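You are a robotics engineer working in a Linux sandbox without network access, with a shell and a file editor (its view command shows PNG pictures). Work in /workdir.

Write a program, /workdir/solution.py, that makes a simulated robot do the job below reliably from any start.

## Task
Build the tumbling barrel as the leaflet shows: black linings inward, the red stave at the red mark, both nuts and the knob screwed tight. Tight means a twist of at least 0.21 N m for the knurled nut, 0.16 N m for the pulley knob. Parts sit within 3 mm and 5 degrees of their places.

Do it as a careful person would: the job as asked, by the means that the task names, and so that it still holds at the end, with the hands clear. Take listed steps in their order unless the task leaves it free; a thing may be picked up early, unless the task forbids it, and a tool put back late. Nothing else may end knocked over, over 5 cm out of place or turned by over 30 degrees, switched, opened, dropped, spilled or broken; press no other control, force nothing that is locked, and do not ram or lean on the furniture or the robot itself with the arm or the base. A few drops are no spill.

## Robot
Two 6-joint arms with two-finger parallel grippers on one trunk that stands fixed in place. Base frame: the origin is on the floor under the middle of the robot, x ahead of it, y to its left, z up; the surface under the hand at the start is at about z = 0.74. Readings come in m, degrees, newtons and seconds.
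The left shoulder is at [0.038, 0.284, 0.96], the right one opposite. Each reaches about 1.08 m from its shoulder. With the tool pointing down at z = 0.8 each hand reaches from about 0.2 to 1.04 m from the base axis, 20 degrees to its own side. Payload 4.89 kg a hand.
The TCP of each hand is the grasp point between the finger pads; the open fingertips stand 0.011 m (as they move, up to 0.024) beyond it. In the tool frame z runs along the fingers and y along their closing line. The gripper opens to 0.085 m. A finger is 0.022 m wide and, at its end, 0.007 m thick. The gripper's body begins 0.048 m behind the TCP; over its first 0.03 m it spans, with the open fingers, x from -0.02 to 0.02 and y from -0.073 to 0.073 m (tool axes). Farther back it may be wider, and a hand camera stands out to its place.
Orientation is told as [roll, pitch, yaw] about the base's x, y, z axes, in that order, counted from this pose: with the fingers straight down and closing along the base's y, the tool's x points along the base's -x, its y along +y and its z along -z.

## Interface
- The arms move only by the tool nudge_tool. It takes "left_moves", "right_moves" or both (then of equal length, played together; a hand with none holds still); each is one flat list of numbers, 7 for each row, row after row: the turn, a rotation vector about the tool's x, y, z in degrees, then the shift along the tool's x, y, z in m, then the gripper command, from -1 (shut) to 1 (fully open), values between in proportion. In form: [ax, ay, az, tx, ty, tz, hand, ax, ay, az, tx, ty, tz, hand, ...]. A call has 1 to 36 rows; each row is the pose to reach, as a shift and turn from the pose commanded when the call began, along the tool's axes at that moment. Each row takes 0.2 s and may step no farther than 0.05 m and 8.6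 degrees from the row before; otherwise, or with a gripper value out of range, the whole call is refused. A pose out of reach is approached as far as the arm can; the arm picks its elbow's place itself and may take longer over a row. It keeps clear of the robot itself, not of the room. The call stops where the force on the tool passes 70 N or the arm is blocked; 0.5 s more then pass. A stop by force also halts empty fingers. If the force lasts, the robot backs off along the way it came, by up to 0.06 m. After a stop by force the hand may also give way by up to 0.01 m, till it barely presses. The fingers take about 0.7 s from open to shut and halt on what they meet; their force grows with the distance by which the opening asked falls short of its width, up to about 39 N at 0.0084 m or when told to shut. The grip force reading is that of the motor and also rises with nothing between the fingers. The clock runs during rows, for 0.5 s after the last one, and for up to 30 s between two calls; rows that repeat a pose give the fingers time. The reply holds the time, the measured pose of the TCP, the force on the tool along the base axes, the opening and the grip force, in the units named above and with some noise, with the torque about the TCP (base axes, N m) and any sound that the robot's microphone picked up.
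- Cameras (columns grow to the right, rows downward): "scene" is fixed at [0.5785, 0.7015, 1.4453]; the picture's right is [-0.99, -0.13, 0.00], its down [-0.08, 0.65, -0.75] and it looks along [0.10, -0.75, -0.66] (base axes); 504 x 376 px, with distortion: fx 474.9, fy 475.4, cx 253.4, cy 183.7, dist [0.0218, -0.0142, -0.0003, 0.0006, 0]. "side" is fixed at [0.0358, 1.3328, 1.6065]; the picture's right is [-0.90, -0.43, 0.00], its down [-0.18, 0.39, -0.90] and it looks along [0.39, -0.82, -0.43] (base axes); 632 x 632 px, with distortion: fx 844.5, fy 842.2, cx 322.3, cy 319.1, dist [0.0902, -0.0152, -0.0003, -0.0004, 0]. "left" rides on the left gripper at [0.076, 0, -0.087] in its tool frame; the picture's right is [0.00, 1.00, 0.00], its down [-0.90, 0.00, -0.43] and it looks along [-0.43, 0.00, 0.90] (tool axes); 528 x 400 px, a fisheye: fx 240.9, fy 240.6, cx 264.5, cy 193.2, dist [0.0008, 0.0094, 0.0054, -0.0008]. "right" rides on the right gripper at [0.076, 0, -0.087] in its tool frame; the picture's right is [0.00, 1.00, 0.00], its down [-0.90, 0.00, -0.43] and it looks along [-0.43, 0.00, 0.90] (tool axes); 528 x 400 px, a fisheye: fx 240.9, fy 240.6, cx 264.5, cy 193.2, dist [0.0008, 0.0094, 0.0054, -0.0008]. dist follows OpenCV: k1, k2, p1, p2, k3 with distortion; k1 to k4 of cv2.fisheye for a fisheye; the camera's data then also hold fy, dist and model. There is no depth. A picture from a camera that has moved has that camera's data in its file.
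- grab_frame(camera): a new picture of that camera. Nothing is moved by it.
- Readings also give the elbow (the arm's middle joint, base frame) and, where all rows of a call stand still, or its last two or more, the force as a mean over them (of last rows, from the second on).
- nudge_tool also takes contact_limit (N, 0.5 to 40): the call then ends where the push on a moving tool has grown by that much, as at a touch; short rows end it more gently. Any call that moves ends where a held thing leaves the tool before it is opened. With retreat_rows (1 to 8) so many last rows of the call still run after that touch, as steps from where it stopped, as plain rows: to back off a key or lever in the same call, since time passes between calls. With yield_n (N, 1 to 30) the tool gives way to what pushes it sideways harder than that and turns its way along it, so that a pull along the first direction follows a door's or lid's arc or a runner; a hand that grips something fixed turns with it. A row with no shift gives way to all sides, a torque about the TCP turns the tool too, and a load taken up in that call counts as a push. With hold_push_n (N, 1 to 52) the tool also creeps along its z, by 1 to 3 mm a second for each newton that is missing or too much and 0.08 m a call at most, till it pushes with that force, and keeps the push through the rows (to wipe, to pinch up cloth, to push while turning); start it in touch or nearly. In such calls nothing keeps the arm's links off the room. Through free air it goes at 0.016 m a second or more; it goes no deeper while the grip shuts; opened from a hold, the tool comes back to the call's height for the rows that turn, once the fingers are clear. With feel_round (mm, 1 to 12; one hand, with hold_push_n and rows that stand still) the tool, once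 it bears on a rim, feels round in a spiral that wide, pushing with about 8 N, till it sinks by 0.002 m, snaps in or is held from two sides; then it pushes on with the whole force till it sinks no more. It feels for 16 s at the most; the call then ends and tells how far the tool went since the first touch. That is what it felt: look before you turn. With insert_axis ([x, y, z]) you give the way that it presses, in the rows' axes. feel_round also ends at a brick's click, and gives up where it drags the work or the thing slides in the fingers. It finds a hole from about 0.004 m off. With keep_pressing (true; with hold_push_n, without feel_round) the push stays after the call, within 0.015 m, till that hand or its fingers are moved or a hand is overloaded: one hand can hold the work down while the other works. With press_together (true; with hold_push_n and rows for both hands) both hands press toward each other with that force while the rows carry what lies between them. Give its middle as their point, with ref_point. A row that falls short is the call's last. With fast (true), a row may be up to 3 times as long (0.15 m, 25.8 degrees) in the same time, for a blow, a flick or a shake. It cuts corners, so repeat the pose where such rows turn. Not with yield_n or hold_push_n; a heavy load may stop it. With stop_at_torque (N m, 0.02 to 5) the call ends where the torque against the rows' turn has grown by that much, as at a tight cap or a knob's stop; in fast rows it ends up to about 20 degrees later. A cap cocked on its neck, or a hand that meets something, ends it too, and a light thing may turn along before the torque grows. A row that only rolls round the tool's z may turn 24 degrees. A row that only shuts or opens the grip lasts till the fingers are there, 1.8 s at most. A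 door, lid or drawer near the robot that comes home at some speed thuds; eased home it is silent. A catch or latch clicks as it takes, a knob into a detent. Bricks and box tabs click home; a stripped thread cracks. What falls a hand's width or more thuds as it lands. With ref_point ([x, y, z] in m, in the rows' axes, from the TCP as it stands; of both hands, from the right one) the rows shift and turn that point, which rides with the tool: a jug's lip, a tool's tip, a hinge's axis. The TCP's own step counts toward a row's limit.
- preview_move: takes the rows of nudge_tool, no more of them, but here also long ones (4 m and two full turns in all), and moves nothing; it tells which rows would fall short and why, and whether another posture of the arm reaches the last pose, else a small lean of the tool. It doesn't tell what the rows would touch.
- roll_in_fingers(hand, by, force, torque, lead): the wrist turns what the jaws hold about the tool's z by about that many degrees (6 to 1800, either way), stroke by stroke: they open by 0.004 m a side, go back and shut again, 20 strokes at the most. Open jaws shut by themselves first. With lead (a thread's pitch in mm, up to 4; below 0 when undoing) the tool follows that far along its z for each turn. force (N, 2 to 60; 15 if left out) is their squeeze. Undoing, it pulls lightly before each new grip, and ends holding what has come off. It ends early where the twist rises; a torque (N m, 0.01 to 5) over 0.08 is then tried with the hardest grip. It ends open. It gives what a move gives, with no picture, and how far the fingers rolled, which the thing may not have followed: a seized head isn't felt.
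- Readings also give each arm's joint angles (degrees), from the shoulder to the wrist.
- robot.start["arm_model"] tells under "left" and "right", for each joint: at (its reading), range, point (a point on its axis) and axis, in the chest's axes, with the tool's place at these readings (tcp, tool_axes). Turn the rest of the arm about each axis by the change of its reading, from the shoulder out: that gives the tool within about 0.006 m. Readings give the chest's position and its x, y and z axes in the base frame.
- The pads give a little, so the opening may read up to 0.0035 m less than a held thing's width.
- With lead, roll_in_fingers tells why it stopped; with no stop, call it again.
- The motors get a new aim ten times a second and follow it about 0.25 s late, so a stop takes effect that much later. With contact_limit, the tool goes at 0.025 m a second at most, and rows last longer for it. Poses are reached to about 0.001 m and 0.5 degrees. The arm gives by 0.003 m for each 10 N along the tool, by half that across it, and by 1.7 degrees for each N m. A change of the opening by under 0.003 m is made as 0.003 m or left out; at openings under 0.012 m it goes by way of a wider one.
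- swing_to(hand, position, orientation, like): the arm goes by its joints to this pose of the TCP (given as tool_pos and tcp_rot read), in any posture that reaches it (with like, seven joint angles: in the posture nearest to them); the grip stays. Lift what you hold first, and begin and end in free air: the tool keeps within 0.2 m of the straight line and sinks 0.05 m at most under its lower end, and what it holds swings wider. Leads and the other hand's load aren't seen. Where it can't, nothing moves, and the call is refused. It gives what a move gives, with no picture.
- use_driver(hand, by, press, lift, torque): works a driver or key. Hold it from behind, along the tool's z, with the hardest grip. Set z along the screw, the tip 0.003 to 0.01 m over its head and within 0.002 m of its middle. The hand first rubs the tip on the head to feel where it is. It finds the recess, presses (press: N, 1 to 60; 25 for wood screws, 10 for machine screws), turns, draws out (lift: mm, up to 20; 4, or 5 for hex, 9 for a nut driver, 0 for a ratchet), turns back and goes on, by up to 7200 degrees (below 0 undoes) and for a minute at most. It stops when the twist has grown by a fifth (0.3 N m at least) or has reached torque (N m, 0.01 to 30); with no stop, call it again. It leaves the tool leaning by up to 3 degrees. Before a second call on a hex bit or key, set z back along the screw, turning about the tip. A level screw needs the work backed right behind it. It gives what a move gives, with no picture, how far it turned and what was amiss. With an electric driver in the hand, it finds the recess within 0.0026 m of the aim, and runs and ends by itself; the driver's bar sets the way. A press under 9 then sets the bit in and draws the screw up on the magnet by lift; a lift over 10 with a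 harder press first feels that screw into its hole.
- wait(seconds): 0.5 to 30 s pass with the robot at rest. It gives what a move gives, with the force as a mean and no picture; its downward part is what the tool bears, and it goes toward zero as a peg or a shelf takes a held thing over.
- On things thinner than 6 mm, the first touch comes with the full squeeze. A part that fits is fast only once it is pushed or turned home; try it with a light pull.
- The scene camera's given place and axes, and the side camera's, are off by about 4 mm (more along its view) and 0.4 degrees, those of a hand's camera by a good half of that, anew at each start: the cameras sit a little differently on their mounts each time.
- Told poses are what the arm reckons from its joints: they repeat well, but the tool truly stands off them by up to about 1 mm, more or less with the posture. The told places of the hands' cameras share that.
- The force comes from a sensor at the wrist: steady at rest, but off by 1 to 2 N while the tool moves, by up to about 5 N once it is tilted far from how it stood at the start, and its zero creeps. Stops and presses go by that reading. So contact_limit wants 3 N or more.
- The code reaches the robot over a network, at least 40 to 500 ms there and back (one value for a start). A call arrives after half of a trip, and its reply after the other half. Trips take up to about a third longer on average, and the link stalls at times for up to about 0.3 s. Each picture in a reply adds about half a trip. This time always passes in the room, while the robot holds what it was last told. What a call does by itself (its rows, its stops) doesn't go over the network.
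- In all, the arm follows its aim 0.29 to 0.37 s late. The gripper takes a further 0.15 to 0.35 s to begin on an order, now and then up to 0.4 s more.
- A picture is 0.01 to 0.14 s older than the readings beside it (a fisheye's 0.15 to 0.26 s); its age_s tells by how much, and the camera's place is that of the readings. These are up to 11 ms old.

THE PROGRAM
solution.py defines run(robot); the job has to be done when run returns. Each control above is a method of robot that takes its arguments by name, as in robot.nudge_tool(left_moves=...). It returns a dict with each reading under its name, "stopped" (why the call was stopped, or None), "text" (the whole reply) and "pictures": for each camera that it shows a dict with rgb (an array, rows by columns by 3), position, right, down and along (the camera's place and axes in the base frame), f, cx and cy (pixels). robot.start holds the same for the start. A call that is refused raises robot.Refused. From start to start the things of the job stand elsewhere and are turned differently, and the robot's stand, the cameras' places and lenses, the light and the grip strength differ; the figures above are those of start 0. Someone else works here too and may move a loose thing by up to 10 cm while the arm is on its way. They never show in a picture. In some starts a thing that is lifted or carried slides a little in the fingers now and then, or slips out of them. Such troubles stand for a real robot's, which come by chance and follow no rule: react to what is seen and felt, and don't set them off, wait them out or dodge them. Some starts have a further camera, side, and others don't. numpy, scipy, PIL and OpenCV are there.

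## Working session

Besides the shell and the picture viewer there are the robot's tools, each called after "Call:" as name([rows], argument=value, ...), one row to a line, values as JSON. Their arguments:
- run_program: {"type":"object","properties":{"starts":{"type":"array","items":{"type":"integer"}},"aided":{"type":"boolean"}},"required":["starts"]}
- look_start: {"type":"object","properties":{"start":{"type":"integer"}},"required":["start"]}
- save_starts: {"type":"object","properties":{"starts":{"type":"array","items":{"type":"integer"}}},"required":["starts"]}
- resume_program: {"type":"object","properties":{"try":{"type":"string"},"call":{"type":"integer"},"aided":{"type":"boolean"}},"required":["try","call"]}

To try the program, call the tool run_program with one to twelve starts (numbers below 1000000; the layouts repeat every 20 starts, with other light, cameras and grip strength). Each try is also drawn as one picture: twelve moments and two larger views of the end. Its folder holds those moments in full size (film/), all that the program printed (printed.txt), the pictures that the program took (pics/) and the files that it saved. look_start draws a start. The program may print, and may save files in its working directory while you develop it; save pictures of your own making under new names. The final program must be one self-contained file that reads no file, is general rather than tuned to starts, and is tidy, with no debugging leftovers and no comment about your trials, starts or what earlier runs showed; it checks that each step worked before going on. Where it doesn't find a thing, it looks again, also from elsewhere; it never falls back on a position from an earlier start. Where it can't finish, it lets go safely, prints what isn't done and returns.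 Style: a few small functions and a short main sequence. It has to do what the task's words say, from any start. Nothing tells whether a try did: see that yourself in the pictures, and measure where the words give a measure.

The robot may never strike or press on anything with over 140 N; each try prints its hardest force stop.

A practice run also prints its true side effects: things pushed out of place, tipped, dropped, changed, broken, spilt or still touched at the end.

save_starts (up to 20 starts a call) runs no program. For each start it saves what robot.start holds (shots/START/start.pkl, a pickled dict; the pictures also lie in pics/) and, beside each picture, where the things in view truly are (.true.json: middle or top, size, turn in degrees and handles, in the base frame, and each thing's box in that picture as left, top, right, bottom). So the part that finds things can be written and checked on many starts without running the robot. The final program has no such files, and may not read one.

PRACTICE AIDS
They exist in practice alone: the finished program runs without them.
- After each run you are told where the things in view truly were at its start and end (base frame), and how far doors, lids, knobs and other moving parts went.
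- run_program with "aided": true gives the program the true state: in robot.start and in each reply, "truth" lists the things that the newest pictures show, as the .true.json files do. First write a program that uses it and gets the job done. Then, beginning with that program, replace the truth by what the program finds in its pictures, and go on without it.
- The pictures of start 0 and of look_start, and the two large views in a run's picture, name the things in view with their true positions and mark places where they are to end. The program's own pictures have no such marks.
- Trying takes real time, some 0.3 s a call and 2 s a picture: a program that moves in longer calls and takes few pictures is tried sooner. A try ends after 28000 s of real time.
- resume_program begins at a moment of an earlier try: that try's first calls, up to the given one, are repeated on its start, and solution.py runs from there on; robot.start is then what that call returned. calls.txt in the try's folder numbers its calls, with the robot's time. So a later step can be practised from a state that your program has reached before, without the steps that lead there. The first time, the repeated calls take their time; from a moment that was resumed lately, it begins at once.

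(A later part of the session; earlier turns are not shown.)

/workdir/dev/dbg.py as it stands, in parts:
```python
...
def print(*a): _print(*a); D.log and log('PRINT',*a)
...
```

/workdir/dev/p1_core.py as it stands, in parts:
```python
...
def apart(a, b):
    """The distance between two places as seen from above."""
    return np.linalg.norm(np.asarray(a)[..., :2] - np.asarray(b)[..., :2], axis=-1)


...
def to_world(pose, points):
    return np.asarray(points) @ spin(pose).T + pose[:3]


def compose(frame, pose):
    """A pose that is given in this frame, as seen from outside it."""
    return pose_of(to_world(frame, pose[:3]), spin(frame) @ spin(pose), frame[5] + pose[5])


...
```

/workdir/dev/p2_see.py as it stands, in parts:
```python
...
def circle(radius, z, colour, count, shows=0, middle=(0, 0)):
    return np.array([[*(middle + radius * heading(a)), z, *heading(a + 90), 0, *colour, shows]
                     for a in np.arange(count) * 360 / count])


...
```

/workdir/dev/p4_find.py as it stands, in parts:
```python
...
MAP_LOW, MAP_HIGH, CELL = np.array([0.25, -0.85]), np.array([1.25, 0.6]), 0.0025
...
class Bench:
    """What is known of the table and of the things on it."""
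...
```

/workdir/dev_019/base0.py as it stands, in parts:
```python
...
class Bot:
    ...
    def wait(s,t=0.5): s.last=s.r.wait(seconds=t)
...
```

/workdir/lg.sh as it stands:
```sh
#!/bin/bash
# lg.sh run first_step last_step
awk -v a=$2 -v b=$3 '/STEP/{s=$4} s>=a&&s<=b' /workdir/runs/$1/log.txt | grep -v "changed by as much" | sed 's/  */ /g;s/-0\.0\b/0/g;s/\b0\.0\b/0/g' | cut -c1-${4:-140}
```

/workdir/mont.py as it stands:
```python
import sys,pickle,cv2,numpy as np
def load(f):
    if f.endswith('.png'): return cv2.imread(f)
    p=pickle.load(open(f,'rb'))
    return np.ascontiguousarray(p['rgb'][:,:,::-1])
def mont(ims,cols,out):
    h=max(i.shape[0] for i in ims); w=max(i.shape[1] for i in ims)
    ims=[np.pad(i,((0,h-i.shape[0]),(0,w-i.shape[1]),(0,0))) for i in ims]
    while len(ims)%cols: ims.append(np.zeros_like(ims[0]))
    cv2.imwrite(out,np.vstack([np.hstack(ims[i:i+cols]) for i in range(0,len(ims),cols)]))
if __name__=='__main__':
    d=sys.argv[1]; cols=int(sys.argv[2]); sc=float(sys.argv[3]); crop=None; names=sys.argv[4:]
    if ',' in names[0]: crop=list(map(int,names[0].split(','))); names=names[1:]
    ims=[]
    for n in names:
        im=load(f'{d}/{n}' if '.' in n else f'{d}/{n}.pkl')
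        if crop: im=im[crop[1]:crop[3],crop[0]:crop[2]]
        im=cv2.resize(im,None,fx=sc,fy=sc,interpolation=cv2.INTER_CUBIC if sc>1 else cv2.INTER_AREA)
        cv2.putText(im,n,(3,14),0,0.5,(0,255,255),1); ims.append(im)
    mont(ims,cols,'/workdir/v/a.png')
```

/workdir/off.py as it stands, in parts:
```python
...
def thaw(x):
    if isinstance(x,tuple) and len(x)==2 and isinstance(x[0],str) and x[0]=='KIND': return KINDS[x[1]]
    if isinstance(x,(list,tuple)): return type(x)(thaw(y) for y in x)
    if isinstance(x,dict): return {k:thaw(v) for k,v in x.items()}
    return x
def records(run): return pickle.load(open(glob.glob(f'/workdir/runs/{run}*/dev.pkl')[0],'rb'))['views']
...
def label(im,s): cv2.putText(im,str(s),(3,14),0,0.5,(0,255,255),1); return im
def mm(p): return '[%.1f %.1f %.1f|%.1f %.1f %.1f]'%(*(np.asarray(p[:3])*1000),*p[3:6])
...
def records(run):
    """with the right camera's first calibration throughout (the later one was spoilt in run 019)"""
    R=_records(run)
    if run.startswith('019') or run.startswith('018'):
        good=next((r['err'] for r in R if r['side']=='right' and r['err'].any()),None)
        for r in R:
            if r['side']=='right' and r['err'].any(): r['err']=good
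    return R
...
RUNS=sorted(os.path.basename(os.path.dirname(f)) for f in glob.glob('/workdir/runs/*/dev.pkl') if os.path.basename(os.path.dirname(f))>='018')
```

```bash
cd /workdir && ls runs/022_start19 runs/022_start19/film | head -40; python3 - <<'E'
from off import *
ims=[]
for run,ids in (('022_start19',[43,44,54,57,62,68]),('022_start10',None)):
    R=records(run)
    if ids is None:
        ids=[r['n'] for r in R if r['who']=='measure_rack'][1:2]+[R[-1]['n']]
    for i in ids:
        r=R[i]; im=cv2.imdecode(np.frombuffer(r['png'],np.uint8),1)[:,:,::-1].copy(); ims.append(label(im,f"{run} {i} {r['who']}"))
mont(ims,3,'v/a.png')
E
```

```text
runs/022_start19:
calls.txt
dev.pkl
film
film.png
log.txt
pics
printed.txt
solution.py

runs/022_start19/film:
00_0s.png
01_25s.png
02_54s.png
03_95s.png
04_122s.png
05_155s.png
06_194s.png
07_249s.png
08_313s.png
09_439s.png
10_544s.png
11_654s.png
```

View /workdir/v/a.png

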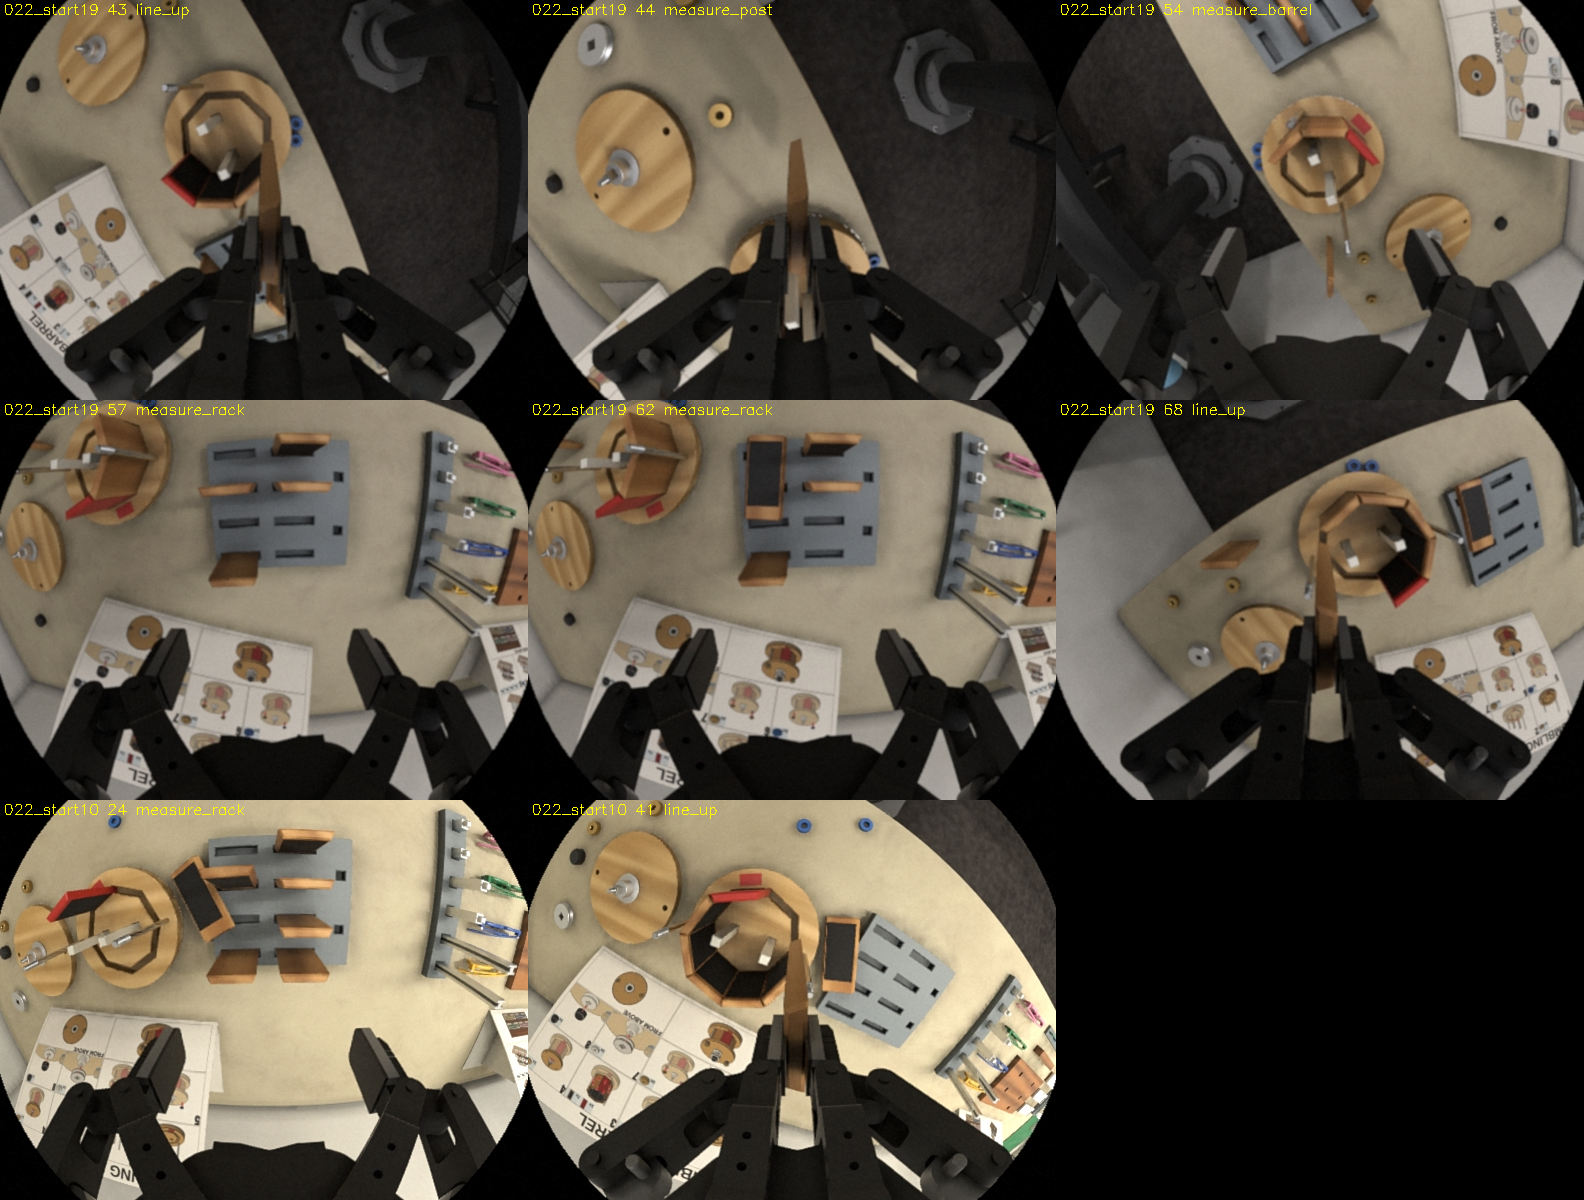

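```bash
cd /workdir && ./lg.sh 022_start15 10 10 170 | head -50; sed -n '232,242p' runs/022_start15/calls.txt; ./lg.sh 022_start10 6 6 170 | head -20; sed -n '98,106p' runs/022_start10/calls.txt
```

```text
231 451 STEP 10 a stave
234 456 look 36 draw_post [691.2 183.8 928.5|0.1 -0.2 114.1] 
234 456 fit draw_post m0.68 d [-0.3 0.6 0|0 0 -0.2] 
236 460 feel close_on [-1.0 0.1 0.4|0.1 -0.2 0] F [0.1 0.7 0.3] w 0.0339
237 462 grip 0.0101 F [0.3 0.6 0.2] 28.3
238 464 STOP stopped in row 3 (left hand): the held thing left the tool; the commanded pose is now the measured one
238 464 PRINT Trouble with a stave: the stave has slipped out of the fingers.
245 480 look 37 measure_barrel [739.0 29.8 1050.3|0.1 0 -117.6] 
248 485 look 38 measure_barrel [687.0 16.2 1049.7|0.2 0 -32.7] 
251 490 look 39 measure_barrel [696.3 -37.5 1050.0|0.1 0.1 52.2] 
251 490 fit measure_barrel m0.84 d [0.2 0.1 0|0 0 0] 
254 495 look 40 measure_rack [748.4 230.3 1020.3|0 0.2 0.2] 
254 495 fit measure_rack m0.74 d [0.3 -0.1 0|0 0 -0.1] 
254 495 recover -> None
257 502 look 41 draw_post [691.7 183.9 928.0|-0.1 0 114.0] 
257 502 fit draw_post m0.66 d [-0.2 0.1 0|0 0 -0.1] 
259 506 feel close_on [0.3 0.1 -0.3|-0.1 0 0] F [-0.2 0.5 0.9] w 0.0343
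260 508 grip 0.0101 F [-0.3 0.2 0.6] 27.8
261 509 STOP stopped in row 3 (left hand): the held thing left the tool; the commanded pose is now the measured one
261 509 PRINT Trouble with a stave: the stave has slipped out of the fingers.
268 526 look 42 measure_barrel [739.4 29.6 1050.0|0.2 0.2 -117.7] 
273 533 look 43 measure_barrel [686.5 16.2 1050.2|0 0.1 -33.0] 
276 538 look 44 measure_barrel [695.5 -37.1 1050.1|0.2 0.1 52.0] 
276 538 fit measure_barrel m0.85 d [-0.2 0.1 0|0 0 -0.2] 
281 545 look 45 measure_rack [748.7 230.2 1019.7|0 0.2 -0.2] 
281 545 fit measure_rack m0.73 d [-0.3 0.4 0|0 0 0] 
281 545 recover -> None
284 551 look 46 draw_post [692.1 184.1 927.8|0.2 0.1 -65.8] 
284 551 fit draw_post m0.56 d [0.5 -0.5 0|0 0 0.1] 
286 555 feel close_on [0.5 -0.3 0.3|0.2 0.1 0.2] F [-0.2 0.3 0.6] w 0.0339
287 557 grip 0.0101 F [0.7 0.5 0.3] 27.9
291 565 look 47 line_up [777.9 -30.6 1039.7|0 0.1 67.0] held truth off [ 0.6 0. -0.7] tilt 0
291 565 fit has_slid m1.00 d [0.8 0 0|0 0 0] 
291 565 fit barrel_has_moved m0.90 d [0 -0.5 0|0 0 0.4] 
293 573 feel set_post [0.6 -0.5 0.1|0 0.1 0.1] F [0.3 0.7 0. ] w 0.0101
295 578 feel press_home [0.5 0 4.3|0 0.1 0.1] F [-0.1 -0.2 0.4] w 0.0101
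232 454.9 s nudge_tool
233 456.3 s wait
234 456.6 s grab_frame
235 457.9 s nudge_tool
236 460.3 s nudge_tool
237 462.0 s nudge_tool
238 463.6 s nudge_tool
239 465.1 s nudge_tool
240 466.6 s nudge_tool
241 468.4 s nudge_tool
242 470.5 s nudge_tool
96 165 STEP 6 a stave
99 168 look 20 draw_post [720.0 172.6 927.9|-0.1 0 -88.3] 
99 168 fit draw_post m0.48 d [-0.3 0.3 0|0 0 0] 
101 172 feel close_on [-0.1 -0.1 -0.2|-0.1 0 0.2] F [ 0.2 -0.2 1. ] w 0.034
102 173 grip 0.01 F [ 0.1 -0.2 0.7] 28.8
104 176 STOP stopped in row 4 (left hand): the held thing left the tool; the commanded pose is now the measured one
104 176 PRINT Trouble with a stave: the stave has slipped out of the fingers.
113 188 look 21 measure_barrel [743.1 18.4 1049.9|0.1 0 -118.1] 
116 192 look 22 measure_barrel [690.3 5.4 1050.3|0 0 -33.5] 
121 199 look 23 measure_barrel [699.1 -48.6 1050.3|0.3 0.2 51.5] 
121 199 fit measure_barrel m0.88 d [0 -0.3 0|0 0 0] 
124 203 look 24 measure_rack [744.7 211.4 1020.4|-0.1 0.1 0] 
124 203 fit measure_rack m0.47 d [0.1 0 0|0 0 -0.1] 
124 203 recover -> None
127 208 look 25 draw_post [718.7 252.0 928.0|-0.2 0.2 -88.6] 
127 208 fit draw_post m0.46 d [-0.2 1.0 0|0 0 0.1] 
129 212 feel close_on [0.1 -0.2 -0.2|-0.2 0.2 0] F [ 0.2 -0.3 0.7] w 0.0345
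130 213 grip 0.01 F [ 0.2 -0.4 0.8] 28.6
134 219 look 26 line_up [706.6 -78.1 1040.5|0.1 0.2 -16.3] held truth off [ 0.3 1.2 -4.5] tilt 0
134 219 fit has_slid m1.00 d [-5.7 0 0|0 0 0] 
98 168.3 s wait
99 168.4 s grab_frame
100 169.4 s nudge_tool
101 171.6 s nudge_tool
102 173.0 s nudge_tool
103 174.4 s nudge_tool
104 175.9 s nudge_tool
105 177.3 s nudge_tool
106 178.6 s nudge_tool
```

```bash
cd /workdir && cat > solution.py <<'E'
import numpy as np
def show(r,tag):
    T=r.get('truth'); T=T['things'] if isinstance(T,dict) else (T or [])
    p=np.array(r['left_tool_pos'])
    S=[t for t in T if 'stave' in t['name'] and 'holder' not in t['name']]
    s=min(S,key=lambda t:np.linalg.norm(np.array(t['centre'][:2])-p[:2])) if S else None
    print(tag,r['t'],r['left_tool_pos'],r['left_grip_width'],r['left_gripper_force'],r['left_ft_force'],r['stopped'],s and (s['centre'],s['tilt']))
def run(robot):
    show(robot.start,'start')
    for i in range(14):
        r=robot.nudge_tool(left_moves=[0,0,0,0,0,-0.003,-1]); show(r,i)
        if i==0: print(r['text'])
        r=robot.grab_frame(camera='left'); show(r,'  pic')
E
```

```text
(no output)
```

Call:
resume_program(try="022_start15", call=237, aided=true)

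```text
start 15: the program crashed; ended at 464 s after 2 calls; force stops 0; side effects: barrel stave is still touched; picture: runs/023_start15/film.png
truly, at the start (base frame, m): barrel foot middle [0.753, -0.017, 0.824], turned 179.0 degrees; barrel stave middle [0.614, 0.236, 0.806], turned 114.0 degrees; barrel stave middle [0.659, 0.256, 0.806], turned 114.0 degrees; barrel stave middle [0.705, 0.276, 0.806], turned 114.0 degrees; barrel stave middle [0.751, 0.297, 0.806], turned 114.0 degrees; red hatch stave middle [0.646, 0.163, 0.806], turned 114.0 degrees; barrel stave middle [0.692, 0.183, 0.806], turned 114.0 degrees; barrel stave middle [0.738, 0.203, 0.806], turned 114.0 degrees; barrel stave middle [0.783, 0.224, 0.806], turned 114.0 degrees; lifter bar middle [0.619, 0.31, 0.8], turned -66.0 degrees; lifter bar middle [0.692, 0.342, 0.8], turned -66.0 degrees; barrel top plate middle [0.729, -0.251, 0.776], turned -94.0 degrees; nylon spacer middle [0.587, 0.024, 0.744], turned -1.0 degrees; nylon spacer middle [0.83, -0.394, 0.744], turned 147.0 degrees; belt pulley middle [0.678, -0.471, 0.748], turned 56.0 degrees; knurled nut middle [0.555, -0.24, 0.746], turned -82.0 degrees
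truly, at the end (base frame, m): barrel foot middle [0.72, -0.006, 0.824], turned 180.0 degrees; barrel stave middle [0.614, 0.236, 0.806], turned 114.0 degrees; barrel stave middle [0.659, 0.256, 0.806], turned 114.0 degrees; barrel stave middle [0.662, -0.03, 0.812], turned 112.0 degrees; barrel stave middle [0.697, -0.064, 0.812], turned 157.0 degrees; red hatch stave middle [0.696, 0.052, 0.812], turned 22.0 degrees; barrel stave middle [0.691, 0.183, 0.809], turned 114.0 degrees; barrel stave middle [0.662, 0.019, 0.812], turned 67.0 degrees; barrel stave middle [0.744, -0.065, 0.812], turned -158.0 degrees; lifter bar middle [0.75, -0.006, 0.806], turned 0.0 degrees; lifter bar middle [0.69, -0.006, 0.806], turned 0.0 degrees; barrel top plate middle [0.729, -0.251, 0.776], turned -94.0 degrees; nylon spacer middle [0.537, 0.024, 0.744], turned -1.0 degrees; nylon spacer middle [0.83, -0.394, 0.744], turned 147.0 degrees; belt pulley middle [0.678, -0.471, 0.748], turned 56.0 degrees; knurled nut middle [0.555, -0.24, 0.746], turned -82.0 degrees
start 462.0 [0.6908, 0.1841, 0.8686] 0.0101 27.5 [0.3, 0.6, 0.2] None ([0.691, 0.183, 0.806], 0)
0 463.2 [0.6906, 0.184, 0.8713] 0.0101 28.1 [0.5, 1.1, -0.3] None ([0.691, 0.183, 0.809], 0)
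t: 463.2
left_tool_pos: [0.6906, 0.184, 0.8713]
left_tcp_rot: [-0.2, 0.0, 114.1]
left_ft_force: [0.5, 1.1, -0.3]
left_torque: [-0.17, 0.08, 0.02]
left_grip_width: 0.0101
left_gripper_force: 28.1
left_joint angles: [9.1, 32.1, 0.0, 89.7, 122.0, 90.1, 123.2]
left_elbow: [0.282, 0.377, 1.32]
right_tool_pos: [0.3495, -0.3488, 1.0593]
right_tcp_rot: [-0.2, -0.1, -0.1]
right_ft_force: [0.2, 0.8, -0.2]
right_torque: [-0.13, 0.03, 0.0]
right_grip_width: 0.0851
right_gripper_force: 0.1
right_joint angles: [-12.8, -32.1, 0.0, 124.8, 92.9, 90.1, -12.7]
right_elbow: [-0.1579, -0.363, 1.32]
left joints allow a turn about the tool's z of: [290.0, -50.0]
chest position: [-0.0001, 0.0002, 0.96]
chest axes: [[1.0, 0.0, 0.0], [0.0, 1.0, 0.0], [0.0, 0.0, 1.0]]
Traceback (most recent call last):
  File "solution.py", line 13, in run
    r=robot.grab_frame(camera='left'); show(r,'  pic')
                                       ~~~~^^^^^^^^^^^
  File "solution.py", line 4, in show
    p=np.array(r['left_tool_pos'])
               ~^^^^^^^^^^^^^^^^^
KeyError: 'left_tool_pos'
```

```bash
cd /workdir && cat > solution.py <<'E'
import numpy as np
def show(r,tag):
    T=r.get('truth'); T=T['things'] if isinstance(T,dict) else (T or [])
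    p=np.array(r['left_tool_pos'])
    S=[t for t in T if 'stave' in t['name'] and 'holder' not in t['name']]
    s=min(S,key=lambda t:np.linalg.norm(np.array(t['centre'][:2])-p[:2])) if S else None
    print(tag,r['t'],r['left_tool_pos'],r['left_grip_width'],r['left_gripper_force'],r['left_ft_force'],r['stopped'],s and (s['centre'],s['tilt']))
def run(robot):
    show(robot.start,'start')
    for i in range(14):
        r=robot.nudge_tool(left_moves=[0,0,0,0,0,-0.003,-1]); show(r,i)
E
```

```text
(no output)
```

Call:
resume_program(try="022_start15", call=237, aided=true)

```text
start 15: the program ran to its end; ended at 478 s after 14 calls; force stops 0; side effects: barrel stave is still touched; picture: runs/024_start15/film.png
truly, at the start (base frame, m): barrel foot middle [0.753, -0.017, 0.824], turned 179.0 degrees; barrel stave middle [0.614, 0.236, 0.806], turned 114.0 degrees; barrel stave middle [0.659, 0.256, 0.806], turned 114.0 degrees; barrel stave middle [0.705, 0.276, 0.806], turned 114.0 degrees; barrel stave middle [0.751, 0.297, 0.806], turned 114.0 degrees; red hatch stave middle [0.646, 0.163, 0.806], turned 114.0 degrees; barrel stave middle [0.692, 0.183, 0.806], turned 114.0 degrees; barrel stave middle [0.738, 0.203, 0.806], turned 114.0 degrees; barrel stave middle [0.783, 0.224, 0.806], turned 114.0 degrees; lifter bar middle [0.619, 0.31, 0.8], turned -66.0 degrees; lifter bar middle [0.692, 0.342, 0.8], turned -66.0 degrees; barrel top plate middle [0.729, -0.251, 0.776], turned -94.0 degrees; nylon spacer middle [0.587, 0.024, 0.744], turned -1.0 degrees; nylon spacer middle [0.83, -0.394, 0.744], turned 147.0 degrees; belt pulley middle [0.678, -0.471, 0.748], turned 56.0 degrees; knurled nut middle [0.555, -0.24, 0.746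], turned -82.0 degrees
truly, at the end (base frame, m): barrel foot middle [0.72, -0.006, 0.824], turned 180.0 degrees; barrel stave middle [0.614, 0.236, 0.806], turned 114.0 degrees; barrel stave middle [0.659, 0.256, 0.806], turned 114.0 degrees; barrel stave middle [0.662, -0.03, 0.812], turned 112.0 degrees; barrel stave middle [0.697, -0.064, 0.812], turned 157.0 degrees; red hatch stave middle [0.696, 0.052, 0.812], turned 22.0 degrees; barrel stave middle [0.691, 0.183, 0.848], turned 114.0 degrees; barrel stave middle [0.662, 0.019, 0.812], turned 67.0 degrees; barrel stave middle [0.744, -0.065, 0.812], turned -158.0 degrees; lifter bar middle [0.75, -0.006, 0.806], turned 0.0 degrees; lifter bar middle [0.69, -0.006, 0.806], turned 0.0 degrees; barrel top plate middle [0.729, -0.251, 0.776], turned -94.0 degrees; nylon spacer middle [0.537, 0.024, 0.744], turned -1.0 degrees; nylon spacer middle [0.83, -0.394, 0.744], turned 147.0 degrees; belt pulley middle [0.678, -0.471, 0.748], turned 56.0 degrees; knurled nut middle [0.555, -0.24, 0.746], turned -82.0 degrees
start 462.0 [0.6908, 0.1841, 0.8686] 0.0101 27.5 [0.3, 0.6, 0.2] None ([0.691, 0.183, 0.806], 0)
0 463.2 [0.6906, 0.184, 0.8713] 0.0101 28.1 [0.5, 1.1, -0.3] None ([0.691, 0.183, 0.809], 0)
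1 464.3 [0.6909, 0.1839, 0.8743] 0.0101 28.6 [-0.5, 0.7, -0.8] None ([0.691, 0.183, 0.812], 0)
2 465.5 [0.6906, 0.184, 0.8772] 0.0101 28.2 [-0.1, 0.4, -0.1] None ([0.691, 0.183, 0.815], 0)
3 466.6 [0.6905, 0.1839, 0.8802] 0.0101 27.5 [0.0, 1.4, -0.1] None ([0.691, 0.183, 0.818], 0)
4 467.7 [0.6906, 0.1839, 0.8831] 0.0101 27.7 [-0.1, 0.7, -0.4] None ([0.691, 0.183, 0.821], 0)
5 468.9 [0.6907, 0.1838, 0.8865] 0.0101 27.6 [-0.2, 0.7, -0.1] None ([0.691, 0.183, 0.824], 0)
6 470.2 [0.6906, 0.1839, 0.8893] 0.0101 28.1 [0.0, 0.9, -0.5] None ([0.691, 0.183, 0.827], 0)
7 471.4 [0.6905, 0.184, 0.8924] 0.0101 28.1 [0.2, 0.3, -0.6] None ([0.691, 0.183, 0.83], 0)
8 472.5 [0.6905, 0.1837, 0.8952] 0.0101 27.6 [0.0, 1.0, -0.9] None ([0.691, 0.183, 0.833], 0)
9 473.7 [0.6908, 0.1837, 0.898] 0.0101 28.2 [0.1, 1.3, -0.2] None ([0.691, 0.183, 0.836], 0)
10 474.8 [0.6906, 0.1839, 0.9007] 0.0101 27.4 [-0.3, 0.8, -0.2] None ([0.691, 0.183, 0.839], 0)
11 475.9 [0.6905, 0.1839, 0.9044] 0.0101 27.2 [0.3, 0.4, -0.8] None ([0.691, 0.183, 0.842], 0)
12 477.1 [0.6907, 0.1838, 0.9073] 0.0101 27.7 [-0.1, 0.5, -0.2] None ([0.691, 0.183, 0.845], 0)
13 478.3 [0.6906, 0.1837, 0.9102] 0.0101 28.1 [0.0, 1.0, -0.2] None ([0.691, 0.183, 0.848], 0)
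```

```bash
cd /workdir && cat > solution.py <<'E'
import numpy as np
def show(r,tag):
    T=r.get('truth'); T=T['things'] if isinstance(T,dict) else (T or [])
    p=np.array(r['left_tool_pos'])
    S=[t for t in T if 'stave' in t['name'] and 'holder' not in t['name']]
    s=min(S,key=lambda t:np.linalg.norm(np.array(t['centre'][:2])-p[:2])) if S else None
    print(tag,r['t'],r['left_tool_pos'],r['left_grip_width'],r['left_gripper_force'],r['left_ft_force'],r['stopped'],s and (s['centre'],s['tilt']))
def run(robot):
    show(robot.start,'start')
    r=robot.nudge_tool(left_moves=sum([[0,0,0,0,0,-0.025*i/3,-1] for i in (1,2,3)],[])); show(r,'lift')
    for i in range(3):
        r=robot.wait(seconds=0.5); show(r,'wait')
E
```

```text
(no output)
```

Call:
resume_program(try="022_start15", call=237, aided=true)

```text
start 15: the program ran to its end; ended at 467 s after 4 calls; force stops 0; side effects: barrel stave is still touched; picture: runs/025_start15/film.png
truly, at the start (base frame, m): barrel foot middle [0.753, -0.017, 0.824], turned 179.0 degrees; barrel stave middle [0.614, 0.236, 0.806], turned 114.0 degrees; barrel stave middle [0.659, 0.256, 0.806], turned 114.0 degrees; barrel stave middle [0.705, 0.276, 0.806], turned 114.0 degrees; barrel stave middle [0.751, 0.297, 0.806], turned 114.0 degrees; red hatch stave middle [0.646, 0.163, 0.806], turned 114.0 degrees; barrel stave middle [0.692, 0.183, 0.806], turned 114.0 degrees; barrel stave middle [0.738, 0.203, 0.806], turned 114.0 degrees; barrel stave middle [0.783, 0.224, 0.806], turned 114.0 degrees; lifter bar middle [0.619, 0.31, 0.8], turned -66.0 degrees; lifter bar middle [0.692, 0.342, 0.8], turned -66.0 degrees; barrel top plate middle [0.729, -0.251, 0.776], turned -94.0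 degrees; nylon spacer middle [0.587, 0.024, 0.744], turned -1.0 degrees; nylon spacer middle [0.83, -0.394, 0.744], turned 147.0 degrees; belt pulley middle [0.678, -0.471, 0.748], turned 56.0 degrees; knurled nut middle [0.555, -0.24, 0.746], turned -82.0 degrees
truly, at the end (base frame, m): barrel foot middle [0.72, -0.006, 0.824], turned 180.0 degrees; barrel stave middle [0.614, 0.236, 0.806], turned 114.0 degrees; barrel stave middle [0.659, 0.256, 0.806], turned 114.0 degrees; barrel stave middle [0.662, -0.03, 0.812], turned 112.0 degrees; barrel stave middle [0.697, -0.064, 0.812], turned 157.0 degrees; red hatch stave middle [0.696, 0.052, 0.812], turned 22.0 degrees; barrel stave middle [0.691, 0.183, 0.831], turned 114.0 degrees; barrel stave middle [0.662, 0.019, 0.812], turned 67.0 degrees; barrel stave middle [0.744, -0.065, 0.812], turned -158.0 degrees; lifter bar middle [0.75, -0.006, 0.806], turned 0.0 degrees; lifter bar middle [0.69, -0.006, 0.806], turned 0.0 degrees; barrel top plate middle [0.729, -0.251, 0.776], turned -94.0 degrees; nylon spacer middle [0.537, 0.024, 0.744], turned -1.0 degrees; nylon spacer middle [0.83, -0.394, 0.744], turned 147.0 degrees; belt pulley middle [0.678, -0.471, 0.748], turned 56.0 degrees; knurled nut middle [0.555, -0.24, 0.746], turned -82.0 degrees
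start 462.0 [0.6908, 0.1841, 0.8686] 0.0101 27.5 [0.3, 0.6, 0.2] None ([0.691, 0.183, 0.806], 0)
lift 463.6 [0.6904, 0.184, 0.893] 0.0101 28.1 [0.2, 0.9, -0.6] None ([0.691, 0.183, 0.831], 0)
wait 464.8 [0.6904, 0.184, 0.893] 0.0101 28.6 [0.2, 0.5, -0.5] None ([0.691, 0.183, 0.831], 0)
wait 466.1 [0.6904, 0.184, 0.893] 0.0101 28.2 [0.1, 0.9, -0.5] None ([0.691, 0.183, 0.831], 0)
wait 467.3 [0.6904, 0.184, 0.893] 0.0101 27.5 [0.1, 0.6, -0.5] None ([0.691, 0.183, 0.831], 0)
```

```bash
cd /workdir && python3 - <<'E'
from off import *
import matplotlib; matplotlib.use('Agg')
E
python3 - <<'E'
import sys; sys.path.insert(0,'/workdir')
from off import *
ims=[]
seen=set()
for run in RUNS[::-1]:
    n=int(run.split('start')[1])
    if n in seen: continue
    S=pickle.load(open(f'/workdir/runs/{run}/dev.pkl','rb'))['states']
    if 3 not in S: continue
    seen.add(n)
    b=Bench(); b.__dict__.update(thaw(S[3]['bench']))
    print(n,'front %.3f wall %.3f'%(b.front,b.wall),'foot',mm(b.foot),'rack',mm(b.rack),'d %.3f'%apart(b.foot,b.rack))
    im=np.full(b.to_tall.shape+(3,),255,np.uint8); im[b.ever_bare]=(220,210,170); im[b.to_tall<=0]=(120,120,120)
    px=lambda p:tuple(((np.array(p[:2])-MAP_LOW)/CELL)[::-1].round().astype(int))
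    cv2.circle(im,px(b.foot),40,(200,120,0),1)
    for x in (-.085,.085,-.03,.03): cv2.circle(im,px(to_world(b.foot,[x,0,0])),2,(0,0,0),-1)
    for k,s in b.stock: cv2.polylines(im,[np.array([px(c) for c in to_world(compose(b.rack,s),k.corners[4:8])])],1,(0,0,255))
    for k,p in b.loose: cv2.circle(im,px(p),int(k.radius/CELL),(255,0,0),1)
    cv2.circle(im,px((0.06,0.42)),int(.91/CELL),(0,160,0),1)
    im=np.ascontiguousarray(im[::-1,::-1][50:330,20:500]); ims.append((n,label(im,n)))
mont([i for _,i in sorted(ims,key=lambda t:t[0])],4,'v/a.png')
E
```

```text
6 front 0.492 wall -0.587 foot [709.7 -2.1 740.0|0.0 0.0 439.7] rack [691.5 244.1 740.0|0.0 0.0 345.6] d 0.247
19 front 0.588 wall -0.593 foot [717.8 -4.5 740.0|0.0 0.0 84.4] rack [803.5 235.3 740.0|0.0 0.0 2.7] d 0.255
18 front 0.395 wall -0.595 foot [582.8 -1.4 740.0|0.0 0.0 277.4] rack [667.7 233.6 740.0|0.0 0.0 12.6] d 0.250
17 front 0.488 wall -0.590 foot [729.2 7.6 740.0|0.0 0.0 269.8] rack [723.3 262.2 740.0|0.0 0.0 354.2] d 0.255
16 front 0.542 wall -0.593 foot [721.3 -15.2 740.0|0.0 0.0 271.8] rack [700.3 239.8 740.0|0.0 0.0 336.4] d 0.256
15 front 0.492 wall -0.595 foot [720.2 -5.6 740.0|0.0 0.0 179.6] rack [698.2 230.6 740.0|0.0 0.0 24.1] d 0.237
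14 front 0.540 wall -0.642 foot [711.5 -20.4 740.0|0.0 0.0 267.0] rack [828.2 195.2 740.0|0.0 0.0 1.6] d 0.245
13 front 0.388 wall -0.647 foot [607.1 -64.3 740.0|0.0 0.0 282.8] rack [583.6 202.8 740.0|0.0 0.0 23.3] d 0.268
12 front 0.542 wall -0.642 foot [709.3 -26.0 740.0|0.0 0.0 274.3] rack [802.3 211.0 740.0|0.0 0.0 19.8] d 0.255
11 front 0.393 wall -0.593 foot [614.8 17.1 740.0|0.0 0.0 271.8] rack [601.4 243.7 740.0|0.0 0.0 352.0] d 0.227
10 front 0.438 wall -0.593 foot [723.9 -17.1 740.0|0.0 0.0 276.4] rack [694.7 211.4 740.0|0.0 0.0 1.5] d 0.230
0 front 0.540 wall -0.650 foot [720.2 -8.6 740.0|0.0 0.0 270.4] rack [750.4 213.3 740.0|0.0 0.0 12.6] d 0.224
8 front 0.538 wall -0.688 foot [679.8 -61.1 740.0|0.0 0.0 274.5] rack [801.1 125.0 740.0|0.0 0.0 341.4] d 0.222
3 front 0.488 wall -0.597 foot [722.5 -1.9 740.0|0.0 0.0 278.4] rack [771.2 240.7 740.0|0.0 0.0 353.1] d 0.247
9 front 0.443 wall -0.642 foot [696.2 -41.5 740.0|0.0 0.0 280.8] rack [646.8 175.4 740.0|0.0 0.0 11.0] d 0.222
7 front 0.588 wall -0.593 foot [721.2 -0.2 740.0|0.0 0.0 261.0] rack [752.6 257.3 740.0|0.0 0.0 328.9] d 0.259
5 front 0.395 wall -0.590 foot [608.6 2.5 740.0|0.0 0.0 266.7] rack [649.3 242.8 740.0|0.0 0.0 23.2] d 0.244
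4 front 0.590 wall -0.593 foot [722.3 -1.8 740.0|0.0 0.0 257.3] rack [750.6 242.5 740.0|0.0 0.0 345.4] d 0.246
1 front 0.540 wall -0.587 foot [723.7 -5.0 740.0|0.0 0.0 14.3] rack [761.4 243.7 740.0|0.0 0.0 345.0] d 0.252
2 front 0.390 wall -0.693 foot [585.6 -130.9 740.0|0.0 0.0 274.4] rack [551.1 137.4 740.0|0.0 0.0 342.9] d 0.270Traceback (most recent call last):
  File "<stdin>", line 2, in <module>
ModuleNotFoundError: No module named 'matplotlib'
```

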